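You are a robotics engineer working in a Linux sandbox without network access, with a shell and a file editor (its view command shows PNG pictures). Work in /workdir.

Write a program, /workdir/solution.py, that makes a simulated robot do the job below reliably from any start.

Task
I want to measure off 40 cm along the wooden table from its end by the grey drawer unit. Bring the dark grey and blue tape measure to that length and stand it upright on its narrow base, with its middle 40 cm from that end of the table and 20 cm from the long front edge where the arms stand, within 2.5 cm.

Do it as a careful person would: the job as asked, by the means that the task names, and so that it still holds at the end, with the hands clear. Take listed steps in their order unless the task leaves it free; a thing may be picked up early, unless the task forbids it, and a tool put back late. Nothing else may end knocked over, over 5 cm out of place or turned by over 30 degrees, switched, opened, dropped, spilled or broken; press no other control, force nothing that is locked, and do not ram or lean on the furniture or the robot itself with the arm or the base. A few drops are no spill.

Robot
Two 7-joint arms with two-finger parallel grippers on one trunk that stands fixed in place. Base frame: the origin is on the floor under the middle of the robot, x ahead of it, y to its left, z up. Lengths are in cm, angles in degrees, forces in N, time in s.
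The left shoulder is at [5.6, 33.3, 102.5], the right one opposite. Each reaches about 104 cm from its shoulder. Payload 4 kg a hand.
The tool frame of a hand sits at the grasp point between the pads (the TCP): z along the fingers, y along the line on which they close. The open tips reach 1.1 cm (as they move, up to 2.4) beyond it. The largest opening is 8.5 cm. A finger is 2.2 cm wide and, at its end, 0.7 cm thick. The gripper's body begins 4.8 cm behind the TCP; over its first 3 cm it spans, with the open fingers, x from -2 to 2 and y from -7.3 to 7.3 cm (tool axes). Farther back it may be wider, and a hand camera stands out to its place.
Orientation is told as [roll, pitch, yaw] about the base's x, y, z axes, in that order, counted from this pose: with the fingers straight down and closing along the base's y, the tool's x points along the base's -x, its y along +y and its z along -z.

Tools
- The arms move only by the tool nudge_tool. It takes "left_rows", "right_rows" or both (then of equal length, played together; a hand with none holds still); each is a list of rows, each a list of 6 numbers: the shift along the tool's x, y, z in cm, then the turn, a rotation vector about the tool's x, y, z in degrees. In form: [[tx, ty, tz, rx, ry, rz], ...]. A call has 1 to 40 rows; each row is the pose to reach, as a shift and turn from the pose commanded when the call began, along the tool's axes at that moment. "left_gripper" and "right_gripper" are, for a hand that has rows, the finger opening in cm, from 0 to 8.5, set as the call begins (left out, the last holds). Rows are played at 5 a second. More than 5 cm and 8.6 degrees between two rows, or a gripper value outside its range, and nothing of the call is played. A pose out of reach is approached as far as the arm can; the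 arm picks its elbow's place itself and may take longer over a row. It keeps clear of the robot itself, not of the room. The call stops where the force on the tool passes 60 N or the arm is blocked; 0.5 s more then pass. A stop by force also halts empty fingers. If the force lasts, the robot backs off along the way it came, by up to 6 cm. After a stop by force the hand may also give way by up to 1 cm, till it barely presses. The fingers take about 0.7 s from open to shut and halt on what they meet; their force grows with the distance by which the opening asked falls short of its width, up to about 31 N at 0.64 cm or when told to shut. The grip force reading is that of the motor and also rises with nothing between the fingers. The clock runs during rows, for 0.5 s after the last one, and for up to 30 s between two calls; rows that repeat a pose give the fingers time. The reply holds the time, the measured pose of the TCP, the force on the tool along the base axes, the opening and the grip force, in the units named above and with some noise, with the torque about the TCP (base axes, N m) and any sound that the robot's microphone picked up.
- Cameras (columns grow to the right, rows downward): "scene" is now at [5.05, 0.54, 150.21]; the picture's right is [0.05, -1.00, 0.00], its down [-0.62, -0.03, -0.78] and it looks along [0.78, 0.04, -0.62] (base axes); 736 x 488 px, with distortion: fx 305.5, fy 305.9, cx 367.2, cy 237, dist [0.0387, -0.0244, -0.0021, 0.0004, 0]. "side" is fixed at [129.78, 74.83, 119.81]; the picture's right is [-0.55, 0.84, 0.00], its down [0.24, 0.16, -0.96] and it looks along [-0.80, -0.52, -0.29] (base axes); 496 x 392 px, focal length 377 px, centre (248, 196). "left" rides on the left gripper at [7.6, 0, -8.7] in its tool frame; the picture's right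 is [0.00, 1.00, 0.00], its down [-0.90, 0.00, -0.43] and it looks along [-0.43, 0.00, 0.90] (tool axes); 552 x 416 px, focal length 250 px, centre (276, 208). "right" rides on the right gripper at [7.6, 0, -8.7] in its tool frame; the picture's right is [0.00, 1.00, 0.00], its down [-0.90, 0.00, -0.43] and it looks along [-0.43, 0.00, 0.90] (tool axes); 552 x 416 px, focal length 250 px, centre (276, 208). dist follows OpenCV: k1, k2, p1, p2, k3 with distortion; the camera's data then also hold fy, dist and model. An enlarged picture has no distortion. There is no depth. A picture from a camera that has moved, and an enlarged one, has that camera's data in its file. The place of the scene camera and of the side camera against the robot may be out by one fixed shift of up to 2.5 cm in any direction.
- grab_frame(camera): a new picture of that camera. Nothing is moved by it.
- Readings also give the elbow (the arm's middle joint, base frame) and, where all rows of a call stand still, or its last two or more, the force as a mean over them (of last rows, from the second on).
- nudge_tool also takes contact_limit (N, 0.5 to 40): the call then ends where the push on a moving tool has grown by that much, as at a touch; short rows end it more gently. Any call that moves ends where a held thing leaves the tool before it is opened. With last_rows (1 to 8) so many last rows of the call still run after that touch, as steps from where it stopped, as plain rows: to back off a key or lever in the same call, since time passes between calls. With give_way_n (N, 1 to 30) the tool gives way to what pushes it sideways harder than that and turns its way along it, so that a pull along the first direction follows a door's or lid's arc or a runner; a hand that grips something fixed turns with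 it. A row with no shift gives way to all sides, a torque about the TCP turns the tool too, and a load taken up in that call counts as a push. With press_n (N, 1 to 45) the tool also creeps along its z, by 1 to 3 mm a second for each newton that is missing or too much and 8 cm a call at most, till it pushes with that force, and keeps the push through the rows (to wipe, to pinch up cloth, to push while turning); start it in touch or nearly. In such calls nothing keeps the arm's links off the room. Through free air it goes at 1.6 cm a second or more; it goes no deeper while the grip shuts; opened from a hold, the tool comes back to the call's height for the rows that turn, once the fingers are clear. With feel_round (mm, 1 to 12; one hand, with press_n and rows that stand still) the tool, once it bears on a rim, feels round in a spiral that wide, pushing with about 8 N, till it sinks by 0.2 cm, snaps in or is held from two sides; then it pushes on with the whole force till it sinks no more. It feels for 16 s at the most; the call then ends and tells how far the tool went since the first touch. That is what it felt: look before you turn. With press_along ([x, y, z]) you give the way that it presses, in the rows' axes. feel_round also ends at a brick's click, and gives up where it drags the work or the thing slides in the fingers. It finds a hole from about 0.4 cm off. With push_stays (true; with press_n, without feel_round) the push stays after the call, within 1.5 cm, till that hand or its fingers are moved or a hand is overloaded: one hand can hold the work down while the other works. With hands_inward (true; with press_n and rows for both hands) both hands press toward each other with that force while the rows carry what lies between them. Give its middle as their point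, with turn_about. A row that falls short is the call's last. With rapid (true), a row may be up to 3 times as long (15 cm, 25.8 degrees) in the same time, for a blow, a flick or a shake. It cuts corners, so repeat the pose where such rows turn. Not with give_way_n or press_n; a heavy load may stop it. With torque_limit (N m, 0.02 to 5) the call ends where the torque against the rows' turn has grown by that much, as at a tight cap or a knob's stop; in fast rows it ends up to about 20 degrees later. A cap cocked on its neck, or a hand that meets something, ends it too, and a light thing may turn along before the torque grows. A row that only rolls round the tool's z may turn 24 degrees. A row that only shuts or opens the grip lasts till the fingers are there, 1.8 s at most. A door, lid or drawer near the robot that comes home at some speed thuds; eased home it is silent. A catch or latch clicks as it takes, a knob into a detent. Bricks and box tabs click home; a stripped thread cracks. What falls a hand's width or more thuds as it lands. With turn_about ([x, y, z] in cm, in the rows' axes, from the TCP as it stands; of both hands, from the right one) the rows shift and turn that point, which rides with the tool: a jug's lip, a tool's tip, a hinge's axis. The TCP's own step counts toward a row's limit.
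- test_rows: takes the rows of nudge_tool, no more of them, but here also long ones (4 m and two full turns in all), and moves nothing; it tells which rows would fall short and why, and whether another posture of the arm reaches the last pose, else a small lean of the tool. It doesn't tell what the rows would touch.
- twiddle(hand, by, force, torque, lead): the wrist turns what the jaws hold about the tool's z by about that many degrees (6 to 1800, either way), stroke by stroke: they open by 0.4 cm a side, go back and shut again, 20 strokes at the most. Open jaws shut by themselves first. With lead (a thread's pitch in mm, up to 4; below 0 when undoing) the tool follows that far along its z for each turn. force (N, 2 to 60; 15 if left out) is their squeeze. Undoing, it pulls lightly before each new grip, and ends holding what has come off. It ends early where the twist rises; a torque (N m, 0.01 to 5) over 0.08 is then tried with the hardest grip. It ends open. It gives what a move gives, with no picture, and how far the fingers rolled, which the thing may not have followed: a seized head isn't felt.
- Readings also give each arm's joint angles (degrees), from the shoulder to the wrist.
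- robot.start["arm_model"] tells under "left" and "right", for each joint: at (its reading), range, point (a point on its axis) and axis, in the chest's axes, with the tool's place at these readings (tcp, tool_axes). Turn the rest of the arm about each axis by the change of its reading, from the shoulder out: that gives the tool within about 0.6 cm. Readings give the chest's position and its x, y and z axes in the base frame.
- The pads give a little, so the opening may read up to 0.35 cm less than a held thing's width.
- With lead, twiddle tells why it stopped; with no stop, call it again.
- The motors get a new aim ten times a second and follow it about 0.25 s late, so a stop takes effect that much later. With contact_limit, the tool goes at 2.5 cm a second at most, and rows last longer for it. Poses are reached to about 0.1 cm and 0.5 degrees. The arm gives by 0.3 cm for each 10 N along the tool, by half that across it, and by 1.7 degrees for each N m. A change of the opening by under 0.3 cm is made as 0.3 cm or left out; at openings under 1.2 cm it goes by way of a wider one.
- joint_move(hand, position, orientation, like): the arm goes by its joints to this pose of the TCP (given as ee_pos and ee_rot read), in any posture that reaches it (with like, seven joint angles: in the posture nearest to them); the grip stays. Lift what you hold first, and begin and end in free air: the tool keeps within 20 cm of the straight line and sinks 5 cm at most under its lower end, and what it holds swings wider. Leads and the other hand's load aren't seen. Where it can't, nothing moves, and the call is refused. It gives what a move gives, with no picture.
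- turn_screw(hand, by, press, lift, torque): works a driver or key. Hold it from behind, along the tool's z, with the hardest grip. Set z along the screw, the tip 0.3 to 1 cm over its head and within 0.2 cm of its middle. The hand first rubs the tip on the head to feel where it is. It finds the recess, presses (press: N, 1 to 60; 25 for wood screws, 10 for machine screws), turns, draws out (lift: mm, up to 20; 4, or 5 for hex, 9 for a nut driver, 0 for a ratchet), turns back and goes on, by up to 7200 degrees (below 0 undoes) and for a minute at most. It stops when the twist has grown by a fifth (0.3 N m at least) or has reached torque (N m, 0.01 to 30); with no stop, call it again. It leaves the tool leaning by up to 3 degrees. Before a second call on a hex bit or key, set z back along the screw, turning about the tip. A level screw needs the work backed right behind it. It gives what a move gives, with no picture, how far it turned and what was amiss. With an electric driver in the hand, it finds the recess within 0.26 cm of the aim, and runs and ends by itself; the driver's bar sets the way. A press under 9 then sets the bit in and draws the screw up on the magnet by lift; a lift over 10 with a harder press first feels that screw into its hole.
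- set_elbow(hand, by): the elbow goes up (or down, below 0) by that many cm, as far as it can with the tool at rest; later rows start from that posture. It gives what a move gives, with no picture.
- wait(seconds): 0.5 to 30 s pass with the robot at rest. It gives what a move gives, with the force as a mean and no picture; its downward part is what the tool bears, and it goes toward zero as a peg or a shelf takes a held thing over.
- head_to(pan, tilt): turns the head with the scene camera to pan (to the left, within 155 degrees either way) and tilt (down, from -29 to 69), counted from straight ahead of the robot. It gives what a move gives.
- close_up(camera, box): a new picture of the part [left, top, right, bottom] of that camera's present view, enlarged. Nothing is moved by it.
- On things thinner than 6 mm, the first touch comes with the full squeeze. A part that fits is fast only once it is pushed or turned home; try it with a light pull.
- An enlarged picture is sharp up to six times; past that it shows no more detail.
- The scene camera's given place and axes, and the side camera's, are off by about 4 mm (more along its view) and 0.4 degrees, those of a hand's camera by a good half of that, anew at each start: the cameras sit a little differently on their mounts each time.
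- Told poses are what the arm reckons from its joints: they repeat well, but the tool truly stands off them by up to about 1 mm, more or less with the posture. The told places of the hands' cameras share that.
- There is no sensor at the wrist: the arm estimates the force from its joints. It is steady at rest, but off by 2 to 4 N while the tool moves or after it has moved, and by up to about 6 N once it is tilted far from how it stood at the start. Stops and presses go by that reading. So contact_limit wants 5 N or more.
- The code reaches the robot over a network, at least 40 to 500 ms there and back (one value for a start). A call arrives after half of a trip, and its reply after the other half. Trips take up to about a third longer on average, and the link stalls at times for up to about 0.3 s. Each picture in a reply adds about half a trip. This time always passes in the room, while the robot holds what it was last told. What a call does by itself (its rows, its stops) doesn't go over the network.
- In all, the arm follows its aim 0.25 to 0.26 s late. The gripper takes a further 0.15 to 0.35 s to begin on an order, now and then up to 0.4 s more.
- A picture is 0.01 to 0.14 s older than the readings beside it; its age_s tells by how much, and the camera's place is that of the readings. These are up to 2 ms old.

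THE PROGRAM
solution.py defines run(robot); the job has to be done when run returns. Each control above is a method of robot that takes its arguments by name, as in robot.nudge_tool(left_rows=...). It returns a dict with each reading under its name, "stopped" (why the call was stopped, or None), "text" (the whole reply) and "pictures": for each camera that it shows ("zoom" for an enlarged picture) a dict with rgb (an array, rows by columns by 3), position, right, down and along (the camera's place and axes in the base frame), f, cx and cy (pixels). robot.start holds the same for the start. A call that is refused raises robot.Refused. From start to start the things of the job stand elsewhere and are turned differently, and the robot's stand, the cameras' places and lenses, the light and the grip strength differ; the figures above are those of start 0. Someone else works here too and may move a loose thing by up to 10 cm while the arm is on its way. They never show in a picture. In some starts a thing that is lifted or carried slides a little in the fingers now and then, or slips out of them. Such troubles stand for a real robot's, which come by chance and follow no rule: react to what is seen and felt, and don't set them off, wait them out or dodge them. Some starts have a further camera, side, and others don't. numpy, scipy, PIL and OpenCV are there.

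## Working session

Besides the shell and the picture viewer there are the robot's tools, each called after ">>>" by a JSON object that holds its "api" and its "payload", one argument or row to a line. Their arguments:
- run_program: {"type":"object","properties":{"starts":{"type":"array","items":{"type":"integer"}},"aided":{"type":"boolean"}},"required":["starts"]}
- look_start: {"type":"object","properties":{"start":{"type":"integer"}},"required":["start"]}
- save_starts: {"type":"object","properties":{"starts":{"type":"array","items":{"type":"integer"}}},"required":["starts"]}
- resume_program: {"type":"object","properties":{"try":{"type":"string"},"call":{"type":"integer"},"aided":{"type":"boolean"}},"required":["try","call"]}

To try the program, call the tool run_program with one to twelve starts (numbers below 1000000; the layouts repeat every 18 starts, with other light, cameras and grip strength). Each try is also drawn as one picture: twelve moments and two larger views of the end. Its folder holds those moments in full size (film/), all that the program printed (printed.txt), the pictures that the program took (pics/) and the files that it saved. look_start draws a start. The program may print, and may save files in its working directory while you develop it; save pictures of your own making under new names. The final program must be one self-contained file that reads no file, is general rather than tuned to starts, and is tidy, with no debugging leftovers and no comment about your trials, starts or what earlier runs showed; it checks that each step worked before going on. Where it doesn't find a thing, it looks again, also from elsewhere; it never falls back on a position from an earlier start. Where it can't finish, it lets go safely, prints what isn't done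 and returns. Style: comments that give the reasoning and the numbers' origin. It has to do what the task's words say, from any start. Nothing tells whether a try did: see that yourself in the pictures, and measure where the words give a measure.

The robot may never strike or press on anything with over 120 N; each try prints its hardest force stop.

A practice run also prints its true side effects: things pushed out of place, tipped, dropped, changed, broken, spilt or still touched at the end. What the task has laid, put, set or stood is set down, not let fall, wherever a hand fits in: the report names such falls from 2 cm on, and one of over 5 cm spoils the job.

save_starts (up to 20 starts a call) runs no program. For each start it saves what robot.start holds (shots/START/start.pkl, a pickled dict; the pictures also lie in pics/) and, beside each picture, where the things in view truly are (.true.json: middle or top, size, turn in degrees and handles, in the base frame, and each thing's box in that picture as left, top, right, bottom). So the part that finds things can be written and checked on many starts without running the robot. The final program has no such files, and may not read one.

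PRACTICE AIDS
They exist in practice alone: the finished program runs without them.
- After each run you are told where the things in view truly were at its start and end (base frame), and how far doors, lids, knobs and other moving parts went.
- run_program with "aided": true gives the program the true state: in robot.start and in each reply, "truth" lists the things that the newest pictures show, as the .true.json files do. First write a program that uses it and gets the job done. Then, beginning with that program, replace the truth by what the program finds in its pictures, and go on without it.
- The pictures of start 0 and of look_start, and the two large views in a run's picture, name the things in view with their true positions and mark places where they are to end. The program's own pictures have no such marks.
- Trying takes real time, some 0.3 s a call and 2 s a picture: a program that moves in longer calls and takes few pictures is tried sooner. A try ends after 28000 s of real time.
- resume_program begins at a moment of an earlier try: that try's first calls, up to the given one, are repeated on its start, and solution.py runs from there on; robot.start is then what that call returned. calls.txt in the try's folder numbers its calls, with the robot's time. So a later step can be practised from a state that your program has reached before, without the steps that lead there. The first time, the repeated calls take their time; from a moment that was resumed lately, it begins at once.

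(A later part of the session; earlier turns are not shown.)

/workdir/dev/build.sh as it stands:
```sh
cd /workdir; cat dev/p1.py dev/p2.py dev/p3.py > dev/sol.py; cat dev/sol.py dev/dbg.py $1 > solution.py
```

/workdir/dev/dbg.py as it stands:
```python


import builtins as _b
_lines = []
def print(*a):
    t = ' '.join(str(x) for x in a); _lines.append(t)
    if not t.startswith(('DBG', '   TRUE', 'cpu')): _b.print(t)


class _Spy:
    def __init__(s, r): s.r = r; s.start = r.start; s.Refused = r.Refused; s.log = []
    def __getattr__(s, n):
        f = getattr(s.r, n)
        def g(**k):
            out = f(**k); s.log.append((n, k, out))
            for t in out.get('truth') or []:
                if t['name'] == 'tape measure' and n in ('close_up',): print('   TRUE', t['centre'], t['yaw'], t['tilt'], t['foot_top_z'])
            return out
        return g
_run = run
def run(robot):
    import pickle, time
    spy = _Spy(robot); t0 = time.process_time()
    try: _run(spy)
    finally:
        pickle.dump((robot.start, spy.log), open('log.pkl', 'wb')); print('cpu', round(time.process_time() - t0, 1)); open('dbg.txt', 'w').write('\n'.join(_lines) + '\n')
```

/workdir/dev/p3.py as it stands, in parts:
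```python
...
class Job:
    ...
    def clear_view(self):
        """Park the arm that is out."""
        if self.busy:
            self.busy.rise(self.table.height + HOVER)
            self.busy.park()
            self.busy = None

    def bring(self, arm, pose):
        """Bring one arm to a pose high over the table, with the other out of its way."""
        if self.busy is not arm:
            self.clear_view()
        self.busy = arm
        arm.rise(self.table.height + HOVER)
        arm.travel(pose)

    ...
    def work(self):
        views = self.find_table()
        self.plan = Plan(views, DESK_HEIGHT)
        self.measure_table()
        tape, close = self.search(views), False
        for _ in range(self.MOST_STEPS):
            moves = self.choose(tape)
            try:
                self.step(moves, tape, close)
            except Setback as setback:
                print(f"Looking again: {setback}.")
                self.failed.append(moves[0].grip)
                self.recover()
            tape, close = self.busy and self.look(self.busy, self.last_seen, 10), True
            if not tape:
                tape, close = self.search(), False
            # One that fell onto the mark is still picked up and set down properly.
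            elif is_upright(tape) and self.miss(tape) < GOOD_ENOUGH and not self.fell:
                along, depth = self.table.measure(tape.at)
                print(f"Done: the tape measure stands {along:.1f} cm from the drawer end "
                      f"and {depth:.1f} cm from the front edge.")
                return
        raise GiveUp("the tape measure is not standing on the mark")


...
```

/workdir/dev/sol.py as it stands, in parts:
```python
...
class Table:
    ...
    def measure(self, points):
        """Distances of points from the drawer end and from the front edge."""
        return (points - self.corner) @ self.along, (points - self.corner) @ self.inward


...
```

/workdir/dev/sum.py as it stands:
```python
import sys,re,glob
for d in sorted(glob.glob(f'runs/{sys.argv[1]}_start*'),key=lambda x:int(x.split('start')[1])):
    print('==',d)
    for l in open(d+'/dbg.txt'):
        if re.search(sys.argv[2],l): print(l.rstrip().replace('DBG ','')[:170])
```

>>> {"api": "run_program", "payload": {
  "starts": [1,2,6,7,8,9],
  "aided": true
}}

```text
start 1: the program ran to its end; ended at 74 s after 38 calls; force stops 0; side effects: none; picture: runs/005_start1/film.png
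truly, at the start (base frame, cm): tape measure middle [62.1, 12.9, 79.3], turned -90.0 degrees; table front top [71.5, 28.0, 76.0], turned -90.0 degrees
truly, at the end (base frame, cm): tape measure middle [78.2, -17.1, 79.3], turned -105.0 degrees; table front top [71.5, 28.0, 76.0], turned -90.0 degrees; laptop power button middle [97.7, -20.1, 76.9], slid to -0.0 (shut 0.0, open 0.2); cleaning cloth middle [98.3, -45.2, 76.1], its own corners [[89.4, -38.0, 76.1], [91.1, -53.7, 76.1], [106.8, -52.2, 76.1], [105.1, -36.6, 76.1]], 100% lying open; laptop middle [104.1, -3.9, 76.8], turned -138.0 degrees; laptop lid middle [113.8, -14.7, 88.1], turned to 108.1 degrees (shut 0.0, open 125.0); parts dish middle [91.5, 11.0, 77.0], turned -90.0 degrees; pen middle [111.5, -45.0, 76.5], turned -82.0 degrees
truly, parts that move: laptop power button slides from 0 (shut) to 2 (open) mm: -0 at the start, -0 to -0 on the way, -0 at the end; laptop lid turns from 0 (shut) to 125 (open) degrees: 108.1 at the start, 108.1 to 108.1 on the way, 108.1 at the end
Done: the tape measure stands 40.0 cm from the drawer end and 20.1 cm from the front edge.

start 2: the program ran to its end; ended at 73 s after 38 calls; force stops 0; side effects: none; picture: runs/005_start2/film.png
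truly, at the start (base frame, cm): tape measure middle [68.3, 22.5, 79.3], turned -90.0 degrees; table front top [76.5, 23.0, 76.0], turned -90.0 degrees
truly, at the end (base frame, cm): tape measure middle [83.3, -21.7, 79.3], turned -120.0 degrees; table front top [76.5, 23.0, 76.0], turned -90.0 degrees; laptop power button middle [102.7, -25.1, 76.9], slid to -0.0 (shut 0.0, open 0.2); cleaning cloth middle [103.3, -50.2, 76.1], its own corners [[94.4, -43.0, 76.1], [96.1, -58.7, 76.1], [111.8, -57.2, 76.1], [110.1, -41.6, 76.1]], 100% lying open; laptop middle [109.1, -8.9, 76.8], turned -138.0 degrees; laptop lid middle [118.8, -19.7, 88.1], turned to 108.1 degrees (shut 0.0, open 125.0); parts dish middle [96.5, 6.0, 77.0], turned -90.0 degrees
truly, parts that move: laptop power button slides from 0 (shut) to 2 (open) mm: -0 at the start, -0 to -0 on the way, -0 at the end; blower rotor turns from 0 (shut) to 360 (open) degrees: -0 at the start, -0 to -0 on the way, -0 at the end; laptop lid turns from 0 (shut) to 125 (open) degrees: 108.1 at the start, 108.1 to 108.1 on the way, 108.1 at the end
Done: the tape measure stands 40.0 cm from the drawer end and 20.1 cm from the front edge.

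start 6: the program ran to its end; ended at 69 s after 34 calls; force stops 0; side effects: none; picture: runs/005_start6/film.png
truly, at the start (base frame, cm): tape measure middle [66.0, 1.8, 79.3], turned -90.0 degrees; table front top [76.5, 28.0, 76.0], turned -90.0 degrees
truly, at the end (base frame, cm): tape measure middle [83.2, -17.1, 79.3], turned -121.0 degrees; table front top [76.5, 28.0, 76.0], turned -90.0 degrees; laptop power button middle [102.7, -20.1, 76.9], slid to -0.0 (shut 0.0, open 0.2); cleaning cloth middle [103.3, -45.2, 76.1], its own corners [[94.4, -38.0, 76.1], [96.1, -53.7, 76.1], [111.8, -52.2, 76.1], [110.1, -36.6, 76.1]], 100% lying open; laptop middle [109.1, -3.9, 76.8], turned -138.0 degrees; parts dish middle [96.5, 11.0, 77.0], turned -90.0 degrees; laptop lid middle [118.8, -14.7, 88.1], turned to 108.1 degrees (shut 0.0, open 125.0)
truly, parts that move: laptop power button slides from 0 (shut) to 2 (open) mm: -0 at the start, -0 to -0 on the way, -0 at the end; laptop lid turns from 0 (shut) to 125 (open) degrees: 108.1 at the start, 108.1 to 108.1 on the way, 108.1 at the end
Done: the tape measure stands 40.0 cm from the drawer end and 20.1 cm from the front edge.

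start 7: the program ran to its end; ended at 77 s after 40 calls; force stops 0; side effects: none; picture: runs/005_start7/film.png
truly, at the start (base frame, cm): tape measure middle [64.4, 32.1, 79.3], turned -90.0 degrees; table front top [76.5, 23.0, 76.0], turned -90.0 degrees
truly, at the end (base frame, cm): tape measure middle [83.1, -21.6, 79.3], turned -119.0 degrees; table front top [76.5, 23.0, 76.0], turned -90.0 degrees; laptop power button middle [102.7, -25.1, 76.9], slid to -0.0 (shut 0.0, open 0.2); cleaning cloth middle [103.3, -50.2, 76.1], its own corners [[94.4, -43.0, 76.1], [96.1, -58.7, 76.1], [111.8, -57.2, 76.1], [110.1, -41.6, 76.1]], 100% lying open; laptop middle [109.1, -8.9, 76.8], turned -138.0 degrees; laptop lid middle [118.8, -19.7, 88.1], turned to 108.1 degrees (shut 0.0, open 125.0); parts dish middle [96.5, 6.0, 77.0], turned -90.0 degrees
truly, parts that move: laptop power button slides from 0 (shut) to 2 (open) mm: -0 at the start, -0 to -0 on the way, -0 at the end; blower rotor turns from 0 (shut) to 360 (open) degrees: -0 at the start, -0 to -0 on the way, -0 at the end; laptop lid turns from 0 (shut) to 125 (open) degrees: 108.1 at the start, 108.1 to 108.1 on the way, 108.1 at the end
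Done: the tape measure stands 40.4 cm from the drawer end and 20.1 cm from the front edge.

start 8: the program ran to its end; ended at 86 s after 40 calls; force stops 0; side effects: none; picture: runs/005_start8/film.png
truly, at the start (base frame, cm): tape measure middle [77.8, 30.5, 79.3], turned -90.0 degrees; table front top [81.5, 28.0, 76.0], turned -90.0 degrees
truly, at the end (base frame, cm): tape measure middle [88.3, -17.2, 79.3], turned -122.0 degrees; table front top [81.5, 28.0, 76.0], turned -90.0 degrees; laptop power button middle [107.7, -20.1, 76.9], slid to -0.0 (shut 0.0, open 0.2); parts dish middle [101.5, 11.0, 77.0], turned -90.0 degrees; laptop middle [114.1, -3.9, 76.8], turned -138.0 degrees; laptop lid middle [123.8, -14.7, 88.1], turned to 108.1 degrees (shut 0.0, open 125.0); cleaning cloth middle [108.3, -45.2, 76.1], its own corners [[99.4, -38.0, 76.1], [101.1, -53.7, 76.1], [116.8, -52.2, 76.1], [115.1, -36.6, 76.1]], 100% lying open
truly, parts that move: laptop power button slides from 0 (shut) to 2 (open) mm: -0 at the start, -0 to -0 on the way, -0 at the end; fan tester switch turns from -9 (shut) to 9 (open) degrees: -9 at the start, -9 to -9 on the way, -9 at the end; current dial turns from 0 (shut) to 240 (open) degrees: -0 at the start, -0 to -0 on the way, -0 at the end; quiet fan rotor turns from 0 (shut) to 360 (open) degrees: 0 at the start, 0 to 0 on the way, 0 at the end; blower rotor turns from 0 (shut) to 360 (open) degrees: -0 at the start, -0 to -0 on the way, -0 at the end; laptop lid turns from 0 (shut) to 125 (open) degrees: 108.1 at the start, 108.1 to 108.1 on the way, 108.1 at the end
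Done: the tape measure stands 39.8 cm from the drawer end and 20.3 cm from the front edge.

start 9: the program ran to its end; ended at 84 s after 40 calls; force stops 0; side effects: none; picture: runs/005_start9/film.png
truly, at the start (base frame, cm): tape measure middle [80.4, 41.5, 79.3], turned -90.0 degrees; table front top [76.5, 33.0, 76.0], turned -90.0 degrees
truly, at the end (base frame, cm): tape measure middle [83.1, -11.8, 79.3], turned -105.0 degrees; table front top [76.5, 33.0, 76.0], turned -90.0 degrees; parts dish middle [96.5, 16.0, 77.0], turned -90.0 degrees; laptop middle [109.1, 1.1, 76.8], turned -138.0 degrees; laptop lid middle [118.8, -9.7, 88.1], turned to 108.1 degrees (shut 0.0, open 125.0); cleaning cloth middle [103.3, -40.2, 76.1], its own corners [[94.4, -33.0, 76.1], [96.1, -48.7, 76.1], [111.8, -47.2, 76.1], [110.1, -31.6, 76.1]], 100% lying open
truly, parts that move: laptop power button slides from 0 (shut) to 2 (open) mm: -0 at the start, -0 to -0 on the way, -0 at the end; blower rotor turns from 0 (shut) to 360 (open) degrees: -0 at the start, -0 to -0 on the way, -0 at the end; current dial turns from 0 (shut) to 240 (open) degrees: -0 at the start, -0 to -0 on the way, -0 at the end; laptop lid turns from 0 (shut) to 125 (open) degrees: 108.1 at the start, 108.1 to 108.1 on the way, 108.1 at the end
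Done: the tape measure stands 40.1 cm from the drawer end and 20.0 cm from the front edge.
```

```bash
cd /workdir && python dev/sum.py 005 'offset|corner|in hand|choose|Looking|cpu|fit'
```

```text
== runs/005_start1
offset [ 0.24  0.13 -0.18] 0.024
corner [58.19, -56.9, 75.82, -0.02] [0.04, 0.03, 0.05, 0.04]
fit [60.6  13.77 79.17] up [0. 0. 1.] yaw -92.1 q 0.74 (1.19, 0.268)
choose right axis 1 tilt 35 from 88 to [ 78.2 -16.9  75.8] 73 True 0.6 3032
fit [62.14 12.94 79.17] up [0. 0. 1.] yaw -90.0 q 0.79 (1.25, 0.185)
choose right axis 1 tilt 35 from 90 to [ 78.2 -16.9  75.8] 75 True -0.5 3037
fit [62.18 13.05 79.17] up [0. 0. 1.] yaw -90.7 q 0.82 (1.24, 0.191)
fit [62.14 13.01 79.17] up [0. 0. 1.] yaw -90.6 q 0.81 (1.21, 0.16)
in hand [ 0.01  0.02 -0.05] [72.27  4.11 81.62] q 0.91 swung 0.8 q 0.92
in hand [-0.   -0.04 -0.22] [72.18 -7.94 81.49] q 0.91 swung 0.6 q 0.91
in hand [-0.02 -0.07 -0.16] [ 78.14 -16.92  81.48] q 0.9 swung 0.5 q 0.9
fit [ 78.29 -16.93  79.17] up [0. 0. 1.] yaw -104.7 q 0.78 (1.24, 0.184)
cpu 5.3
== runs/005_start2
offset [-0.06 -0.22  0.11] 0.025
corner [63.19, -61.75, 76.08, -0.08] [0.02, 0.03, 0.03, 0.02]
fit [68.11 23.06 79.43] up [0. 0. 1.] yaw -92.9 q 0.75 (1.19, 0.285)
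choose right axis 1 tilt 45 from 87 to [ 83.2 -21.8  76.1] 57 True 1.4 1522
fit [68.26 22.35 79.43] up [0. 0. 1.] yaw -89.4 q 0.76 (1.25, 0.2)
choose right axis 1 tilt 45 from 91 to [ 83.2 -21.8  76.1] 61 True 1.0 1527
fit [68.27 22.33 79.43] up [0. 0. 1.] yaw -90.6 q 0.79 (1.25, 0.202)
fit [68.34 22.44 79.43] up [0. 0. 1.] yaw -91.1 q 0.76 (1.24, 0.19)
in hand [ 0.02  0.09 -0.2 ] [77.28  9.19 81.73] q 0.91 swung -0.0 q 0.91
in hand [ 0.04  0.1  -0.12] [77.2  -8.44 81.84] q 0.9 swung 0.0 q 0.9
in hand [ 0.04  0.07 -0.18] [ 83.3  -21.68  81.8 ] q 0.91 swung 0.0 q 0.91
fit [ 83.31 -21.73  79.43] up [0. 0. 1.] yaw -120.7 q 0.78 (1.26, 0.211)
cpu 5.0
== runs/005_start6
offset [-0.13  0.25 -0.03] 0.025
corner [63.14, -56.91, 75.57, -0.13] [0.05, 0.03, 0.05, 0.04]
fit [65.02  2.61 78.92] up [0. 0. 1.] yaw -91.3 q 0.76 (1.17, 0.301)
choose right axis 1 tilt 35 from 89 to [ 83.2 -17.   75.6] 59 True 0.6 1926
fit [66.07  1.94 78.92] up [0. 0. 1.] yaw -90.4 q 0.78 (1.25, 0.175)
choose right axis 1 tilt 35 from 90 to [ 83.2 -17.   75.6] 60 True -0.4 1905
fit [66.08  1.94 78.92] up [0. 0. 1.] yaw -90.6 q 0.81 (1.24, 0.176)
fit [66.07  1.93 78.92] up [0. 0. 1.] yaw -90.7 q 0.85 (1.16, 0.165)
in hand [ 0.02  0.02 -0.08] [ 83.23 -16.95  81.41] q 0.93 swung 1.5 q 0.92
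fit [ 83.32 -16.95  78.92] up [0. 0. 1.] yaw -120.3 q 0.81 (1.25, 0.19)
cpu 4.8
== runs/005_start7
offset [ 0.08 -0.14 -0.27] 0.026
corner [62.99, -62.01, 75.74, -0.17] [0.02, 0.04, 0.02, 0.04]
fit [63.99 31.97 79.09] up [0. 0. 1.] yaw -92.5 q 0.72 (1.11, 0.318)
choose right axis 1 tilt 45 from 87 to [ 83.1 -22.1  75.7] 57 True 2.4 1481
fit [64.5  32.09 79.09] up [0. 0. 1.] yaw -90.3 q 0.8 (1.06, 0.197)
choose right axis 1 tilt 57 from 90 to [ 83.1 -22.1  75.7] 60 True 3.1 1434
fit [64.51 32.09 79.09] up [0. 0. 1.] yaw -90.8 q 0.8 (1.04, 0.197)
choose right axis 1 tilt 57 from 89 to [ 83.1 -22.1  75.7] 59 True 2.0 1427
fit [64.48 32.16 79.09] up [0. 0. 1.] yaw -90.0 q 0.83 (1.0, 0.201)
fit [64.46 32.07 79.09] up [0. 0. 1.] yaw -90.8 q 0.83 (0.97, 0.214)
in hand [-0.06 -0.37  0.42] [77.15 15.48 81.94] q 0.8 swung -1.5 q 0.82
in hand [ 0.07  0.19 -0.3 ] [77.22 -5.65 81.39] q 0.82 swung -1.7 q 0.82
in hand [ 0.08  0.13 -0.54] [ 83.14 -22.03  80.98] q 0.77 swung -4.1 q 0.85
fit [ 83.24 -21.65  79.09] up [0. 0. 1.] yaw -119.0 q 0.81 (1.25, 0.192)
cpu 6.1
== runs/005_start8
offset [-0.17 -0.17  0.07] 0.03
corner [68.05, -57.03, 75.72, -0.31] [0.03, 0.04, 0.04, 0.03]
fit [77.32 30.83 79.07] up [0. 0. 1.] yaw -91.8 q 0.77 (1.19, 0.299)
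choose left axis 0 tilt 57 from -2 to [ 88.3 -17.1  75.7] -32 True 4.8 298
offset [-0.15 -0.05  0.12] 0.025
fit [78.03 30.58 79.07] up [0. 0. 1.] yaw -91.9 q 0.82 (1.2, 0.279)
choose left axis 0 tilt 57 from -2 to [ 88.3 -17.1  75.7] -32 True 3.8 298
fit [78.01 30.58 79.07] up [0. 0. 1.] yaw -91.2 q 0.86 (1.2, 0.287)
fit [77.89 30.63 79.07] up [0. 0. 1.] yaw -89.9 q 0.85 (1.16, 0.165)
in hand [-0.12  0.02 -0.04] [82.35 16.3  81.54] q 0.79 swung -3.6 q 0.85
in hand [-0.02  0.01 -0.1 ] [82.22 -2.76 81.53] q 0.79 swung -4.0 q 0.85
in hand [-0.05  0.03 -0.08] [ 88.06 -17.01  80.85] q 0.79 swung -4.1 q 0.87
fit [ 88.53 -17.31  79.07] up [0. 0. 1.] yaw -121.6 q 0.84 (1.2, 0.265)
cpu 4.2
== runs/005_start9
offset [ 0.35  0.08 -0.36] 0.036
corner [63.27, -51.99, 75.58, 0.08] [0.03, 0.07, 0.05, 0.03]
fit [79.18 40.6  78.93] up [0. 0. 1.] yaw -92.1 q 0.78 (1.19, 0.29)
choose left axis 0 tilt 45 from -2 to [ 83.2 -12.   75.6] -17 True 2.0 447
offset [0.04 0.24 0.46] 0.019
fit [80.58 41.48 78.93] up [0. 0. 1.] yaw -91.0 q 0.84 (1.21, 0.246)
choose left axis 0 tilt 45 from -1 to [ 83.2 -12.   75.6] -16 True 1.0 442
fit [80.64 41.5  78.93] up [0. 0. 1.] yaw -90.2 q 0.87 (1.2, 0.236)
fit [80.48 41.5  78.93] up [0. 0. 1.] yaw -90.3 q 0.87 (1.16, 0.155)
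in hand [ 0.02 -0.    0.12] [77.21 25.52 81.48] q 0.89 swung -0.7 q 0.9
in hand [ 0.04 -0.    0.09] [77.25  4.02 81.59] q 0.88 swung -0.8 q 0.88
in hand [ 0.02 -0.    0.03] [ 83.18 -12.06  81.45] q 0.87 swung -0.8 q 0.87
fit [ 83.21 -11.86  78.93] up [0. 0. 1.] yaw -105.2 q 0.83 (1.19, 0.206)
cpu 4.2
```

View /workdir/runs/005_start8/film.png

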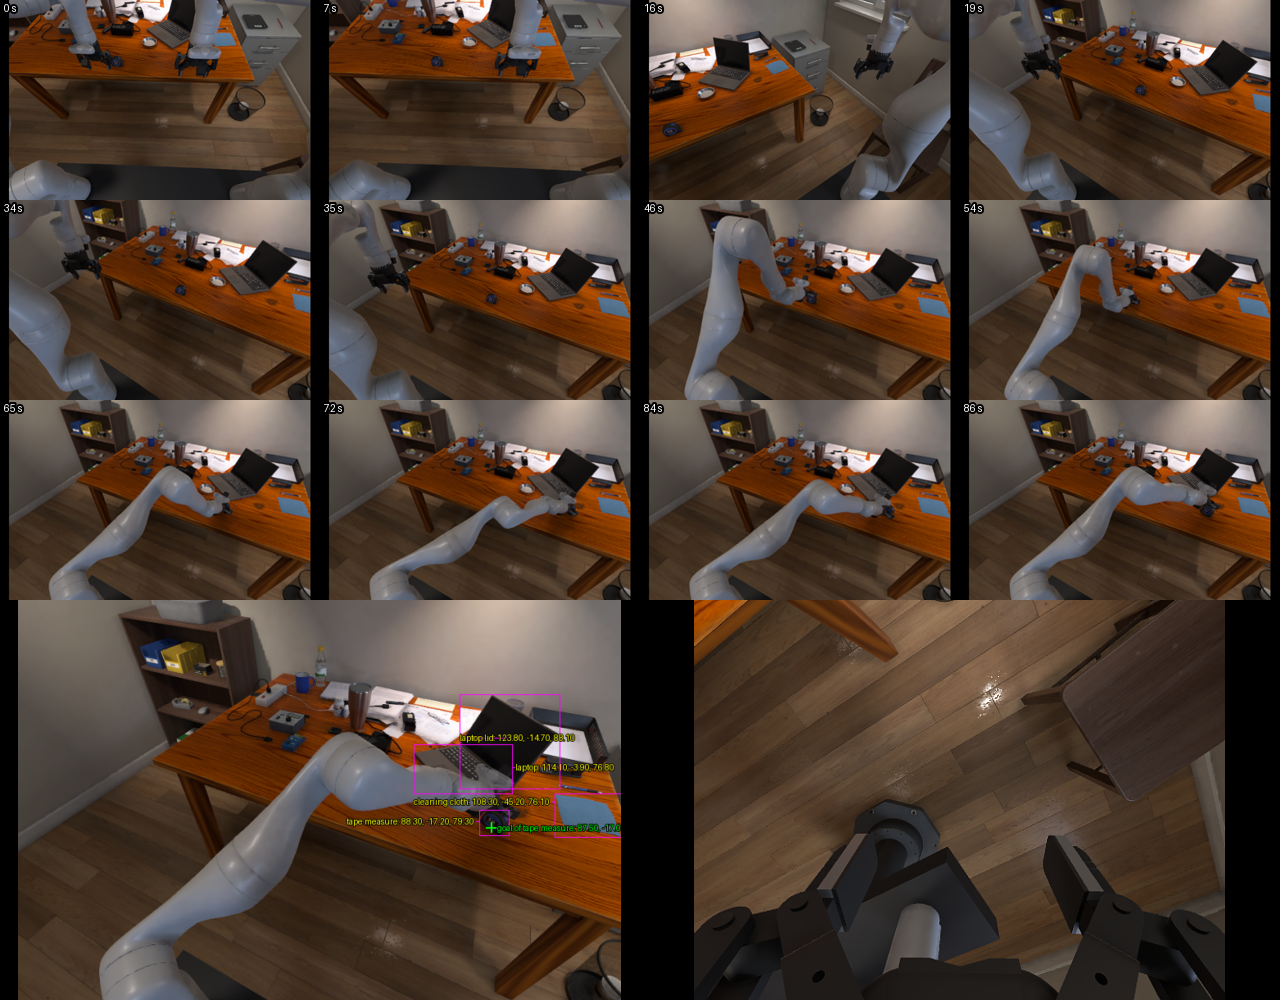

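```bash
cd /workdir && python - <<'E'
p=open('dev/p3.py').read()
p=p.replace('''                along, depth = self.table.measure(tape.at)
                print(f"Done''','''                self.clear_view()
                along, depth = self.table.measure(tape.at)
                print(f"Done''')
open('dev/p3.py','w').write(p)
E
sh dev/build.sh
```

```text
(no output)
```

>>> {"api": "run_program", "payload": {
  "starts": [10,11,12,13,14,15,16,21,23],
  "aided": true
}}

```text
start 10: the program ran to its end; ended at 80 s after 41 calls; force stops 0; side effects: none; picture: runs/006_start10/film.png
truly, at the start (base frame, cm): tape measure middle [71.4, 33.1, 79.3], turned -90.0 degrees; table front top [76.5, 33.0, 76.0], turned -90.0 degrees
truly, at the end (base frame, cm): tape measure middle [83.2, -11.8, 79.3], turned -105.0 degrees; table front top [76.5, 33.0, 76.0], turned -90.0 degrees
truly, parts that move: laptop power button slides from 0 (shut) to 2 (open) mm: -0 at the start, -0 to -0 on the way, -0 at the end; fan tester switch turns from -9 (shut) to 9 (open) degrees: -9 at the start, -9 to -9 on the way, -9 at the end; blower rotor turns from 0 (shut) to 360 (open) degrees: -0 at the start, -0 to -0 on the way, -0 at the end; laptop lid turns from 0 (shut) to 125 (open) degrees: 108.1 at the start, 108.1 to 108.1 on the way, 108.1 at the end
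Done: the tape measure stands 40.2 cm from the drawer end and 20.0 cm from the front edge.

start 11: the program ran to its end; ended at 81 s after 39 calls; force stops 0; side effects: none; picture: runs/006_start11/film.png
truly, at the start (base frame, cm): tape measure middle [70.3, 7.6, 79.3], turned -90.0 degrees; table front top [76.5, 23.0, 76.0], turned -90.0 degrees
truly, at the end (base frame, cm): tape measure middle [83.3, -22.0, 79.3], turned -121.0 degrees; table front top [76.5, 23.0, 76.0], turned -90.0 degrees
truly, parts that move: laptop power button slides from 0 (shut) to 2 (open) mm: -0 at the start, -0 to -0 on the way, -0 at the end; laptop lid turns from 0 (shut) to 125 (open) degrees: 108.1 at the start, 108.1 to 108.1 on the way, 108.1 at the end
Done: the tape measure stands 40.2 cm from the drawer end and 19.9 cm from the front edge.

start 12: the program ran to its end; ended at 87 s after 41 calls; force stops 0; side effects: none; picture: runs/006_start12/film.png
truly, at the start (base frame, cm): tape measure middle [70.3, 20.4, 79.3], turned -90.0 degrees; table front top [76.5, 33.0, 76.0], turned -90.0 degrees
truly, at the end (base frame, cm): tape measure middle [83.3, -12.1, 79.3], turned -45.0 degrees; table front top [76.5, 33.0, 76.0], turned -90.0 degrees
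truly, parts that move: laptop power button slides from 0 (shut) to 2 (open) mm: -0 at the start, -0 to -0 on the way, -0 at the end; fan tester switch turns from -9 (shut) to 9 (open) degrees: -9 at the start, -9 to -9 on the way, -9 at the end; blower rotor turns from 0 (shut) to 360 (open) degrees: -0 at the start, -0 to -0 on the way, -0 at the end; laptop lid turns from 0 (shut) to 125 (open) degrees: 108.1 at the start, 108.1 to 108.1 on the way, 108.1 at the end
Done: the tape measure stands 40.0 cm from the drawer end and 20.0 cm from the front edge.

start 13: the program ran to its end; ended at 74 s after 35 calls; force stops 0; side effects: none; picture: runs/006_start13/film.png
truly, at the start (base frame, cm): tape measure middle [69.8, -3.1, 79.3], turned -90.0 degrees; table front top [76.5, 28.0, 76.0], turned -90.0 degrees
truly, at the end (base frame, cm): tape measure middle [83.2, -17.2, 79.3], turned -120.0 degrees; table front top [76.5, 28.0, 76.0], turned -90.0 degrees
truly, parts that move: laptop lid turns from 0 (shut) to 125 (open) degrees: 108.1 at the start, 108.1 to 108.1 on the way, 108.1 at the end; laptop power button slides from 0 (shut) to 2 (open) mm: -0 at the start, -0 to -0 on the way, -0 at the end
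Done: the tape measure stands 40.1 cm from the drawer end and 20.0 cm from the front edge.

start 14: the program ran to its end; ended at 76 s after 39 calls; force stops 0; side effects: none; picture: runs/006_start14/film.png
truly, at the start (base frame, cm): tape measure middle [74.6, 5.8, 79.3], turned -90.0 degrees; table front top [71.5, 23.0, 76.0], turned -90.0 degrees
truly, at the end (base frame, cm): tape measure middle [78.2, -21.8, 79.3], turned -119.0 degrees; table front top [71.5, 23.0, 76.0], turned -90.0 degrees
truly, parts that move: laptop power button slides from 0 (shut) to 2 (open) mm: -0 at the start, -0 to -0 on the way, -0 at the end; laptop lid turns from 0 (shut) to 125 (open) degrees: 108.1 at the start, 108.1 to 108.1 on the way, 108.1 at the end; blower rotor turns from 0 (shut) to 360 (open) degrees: -0 at the start, -0 to -0 on the way, -0 at the end
Done: the tape measure stands 40.0 cm from the drawer end and 20.1 cm from the front edge.

start 15: the program ran to its end; ended at 85 s after 39 calls; force stops 0; side effects: none; picture: runs/006_start15/film.png
truly, at the start (base frame, cm): tape measure middle [68.7, 10.0, 79.3], turned -90.0 degrees; table front top [76.5, 28.0, 76.0], turned -90.0 degrees
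truly, at the end (base frame, cm): tape measure middle [83.2, -16.9, 79.3], turned -121.0 degrees; table front top [76.5, 28.0, 76.0], turned -90.0 degrees
truly, parts that move: laptop power button slides from 0 (shut) to 2 (open) mm: -0 at the start, -0 to -0 on the way, -0 at the end; laptop lid turns from 0 (shut) to 125 (open) degrees: 108.1 at the start, 108.1 to 108.1 on the way, 108.1 at the end
Done: the tape measure stands 40.0 cm from the drawer end and 20.1 cm from the front edge.

start 16: the program ran to its end; ended at 107 s after 53 calls; force stops 0; side effects: none; picture: runs/006_start16/film.png
truly, at the start (base frame, cm): tape measure middle [85.8, 11.2, 79.3], turned -90.0 degrees; table front top [81.5, 33.0, 76.0], turned -90.0 degrees
truly, at the end (base frame, cm): tape measure middle [88.1, -12.0, 79.3], turned -91.0 degrees; table front top [81.5, 33.0, 76.0], turned -90.0 degrees
truly, parts that move: laptop power button slides from 0 (shut) to 2 (open) mm: -0 at the start, -0 to -0 on the way, -0 at the end; blower rotor turns from 0 (shut) to 360 (open) degrees: -0 at the start, -0 to -0 on the way, -0 at the end; laptop lid turns from 0 (shut) to 125 (open) degrees: 108.1 at the start, 108.1 to 108.1 on the way, 108.1 at the end
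Looking again: the tape measure has slid in the fingers.
Looking again: the tape measure has slid in the fingers.
Done: the tape measure stands 40.1 cm from the drawer end and 19.8 cm from the front edge.

start 21: the program ran to its end; ended at 144 s after 76 calls; force stops 0; side effects: none; picture: runs/006_start21/film.png
truly, at the start (base frame, cm): tape measure middle [74.1, 45.8, 79.3], turned -90.0 degrees; table front top [81.5, 33.0, 76.0], turned -90.0 degrees
truly, at the end (base frame, cm): tape measure middle [88.0, -11.8, 79.3], turned -133.0 degrees; table front top [81.5, 33.0, 76.0], turned -90.0 degrees
truly, parts that move: laptop power button slides from 0 (shut) to 2 (open) mm: -0 at the start, -0 to -0 on the way, -0 at the end; blower rotor turns from 0 (shut) to 360 (open) degrees: -0 at the start, -0 to -0 on the way, -0 at the end; laptop lid turns from 0 (shut) to 125 (open) degrees: 108.1 at the start, 108.1 to 108.1 on the way, 108.1 at the end
Looking again: the tape measure has slid in the fingers.
Looking again: the tape measure has slid in the fingers.
Done: the tape measure stands 39.9 cm from the drawer end and 19.9 cm from the front edge.

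start 23: the program ran to its end; ended at 102 s after 57 calls; force stops 0; side effects: none; picture: runs/006_start23/film.png
truly, at the start (base frame, cm): tape measure middle [75.7, 43.8, 79.3], turned -90.0 degrees; table front top [81.5, 33.0, 76.0], turned -90.0 degrees
truly, at the end (base frame, cm): tape measure middle [88.0, -12.0, 79.3], turned -112.0 degrees; table front top [81.5, 33.0, 76.0], turned -90.0 degrees
truly, parts that move: laptop power button slides from 0 (shut) to 2 (open) mm: -0 at the start, -0 to -0 on the way, -0 at the end; blower rotor turns from 0 (shut) to 360 (open) degrees: -0 at the start, -0 to -0 on the way, -0 at the end; laptop lid turns from 0 (shut) to 125 (open) degrees: 108.1 at the start, 108.1 to 108.1 on the way, 108.1 at the end
Looking again: the tape measure has slid in the fingers.
Done: the tape measure stands 40.1 cm from the drawer end and 20.1 cm from the front edge.
```

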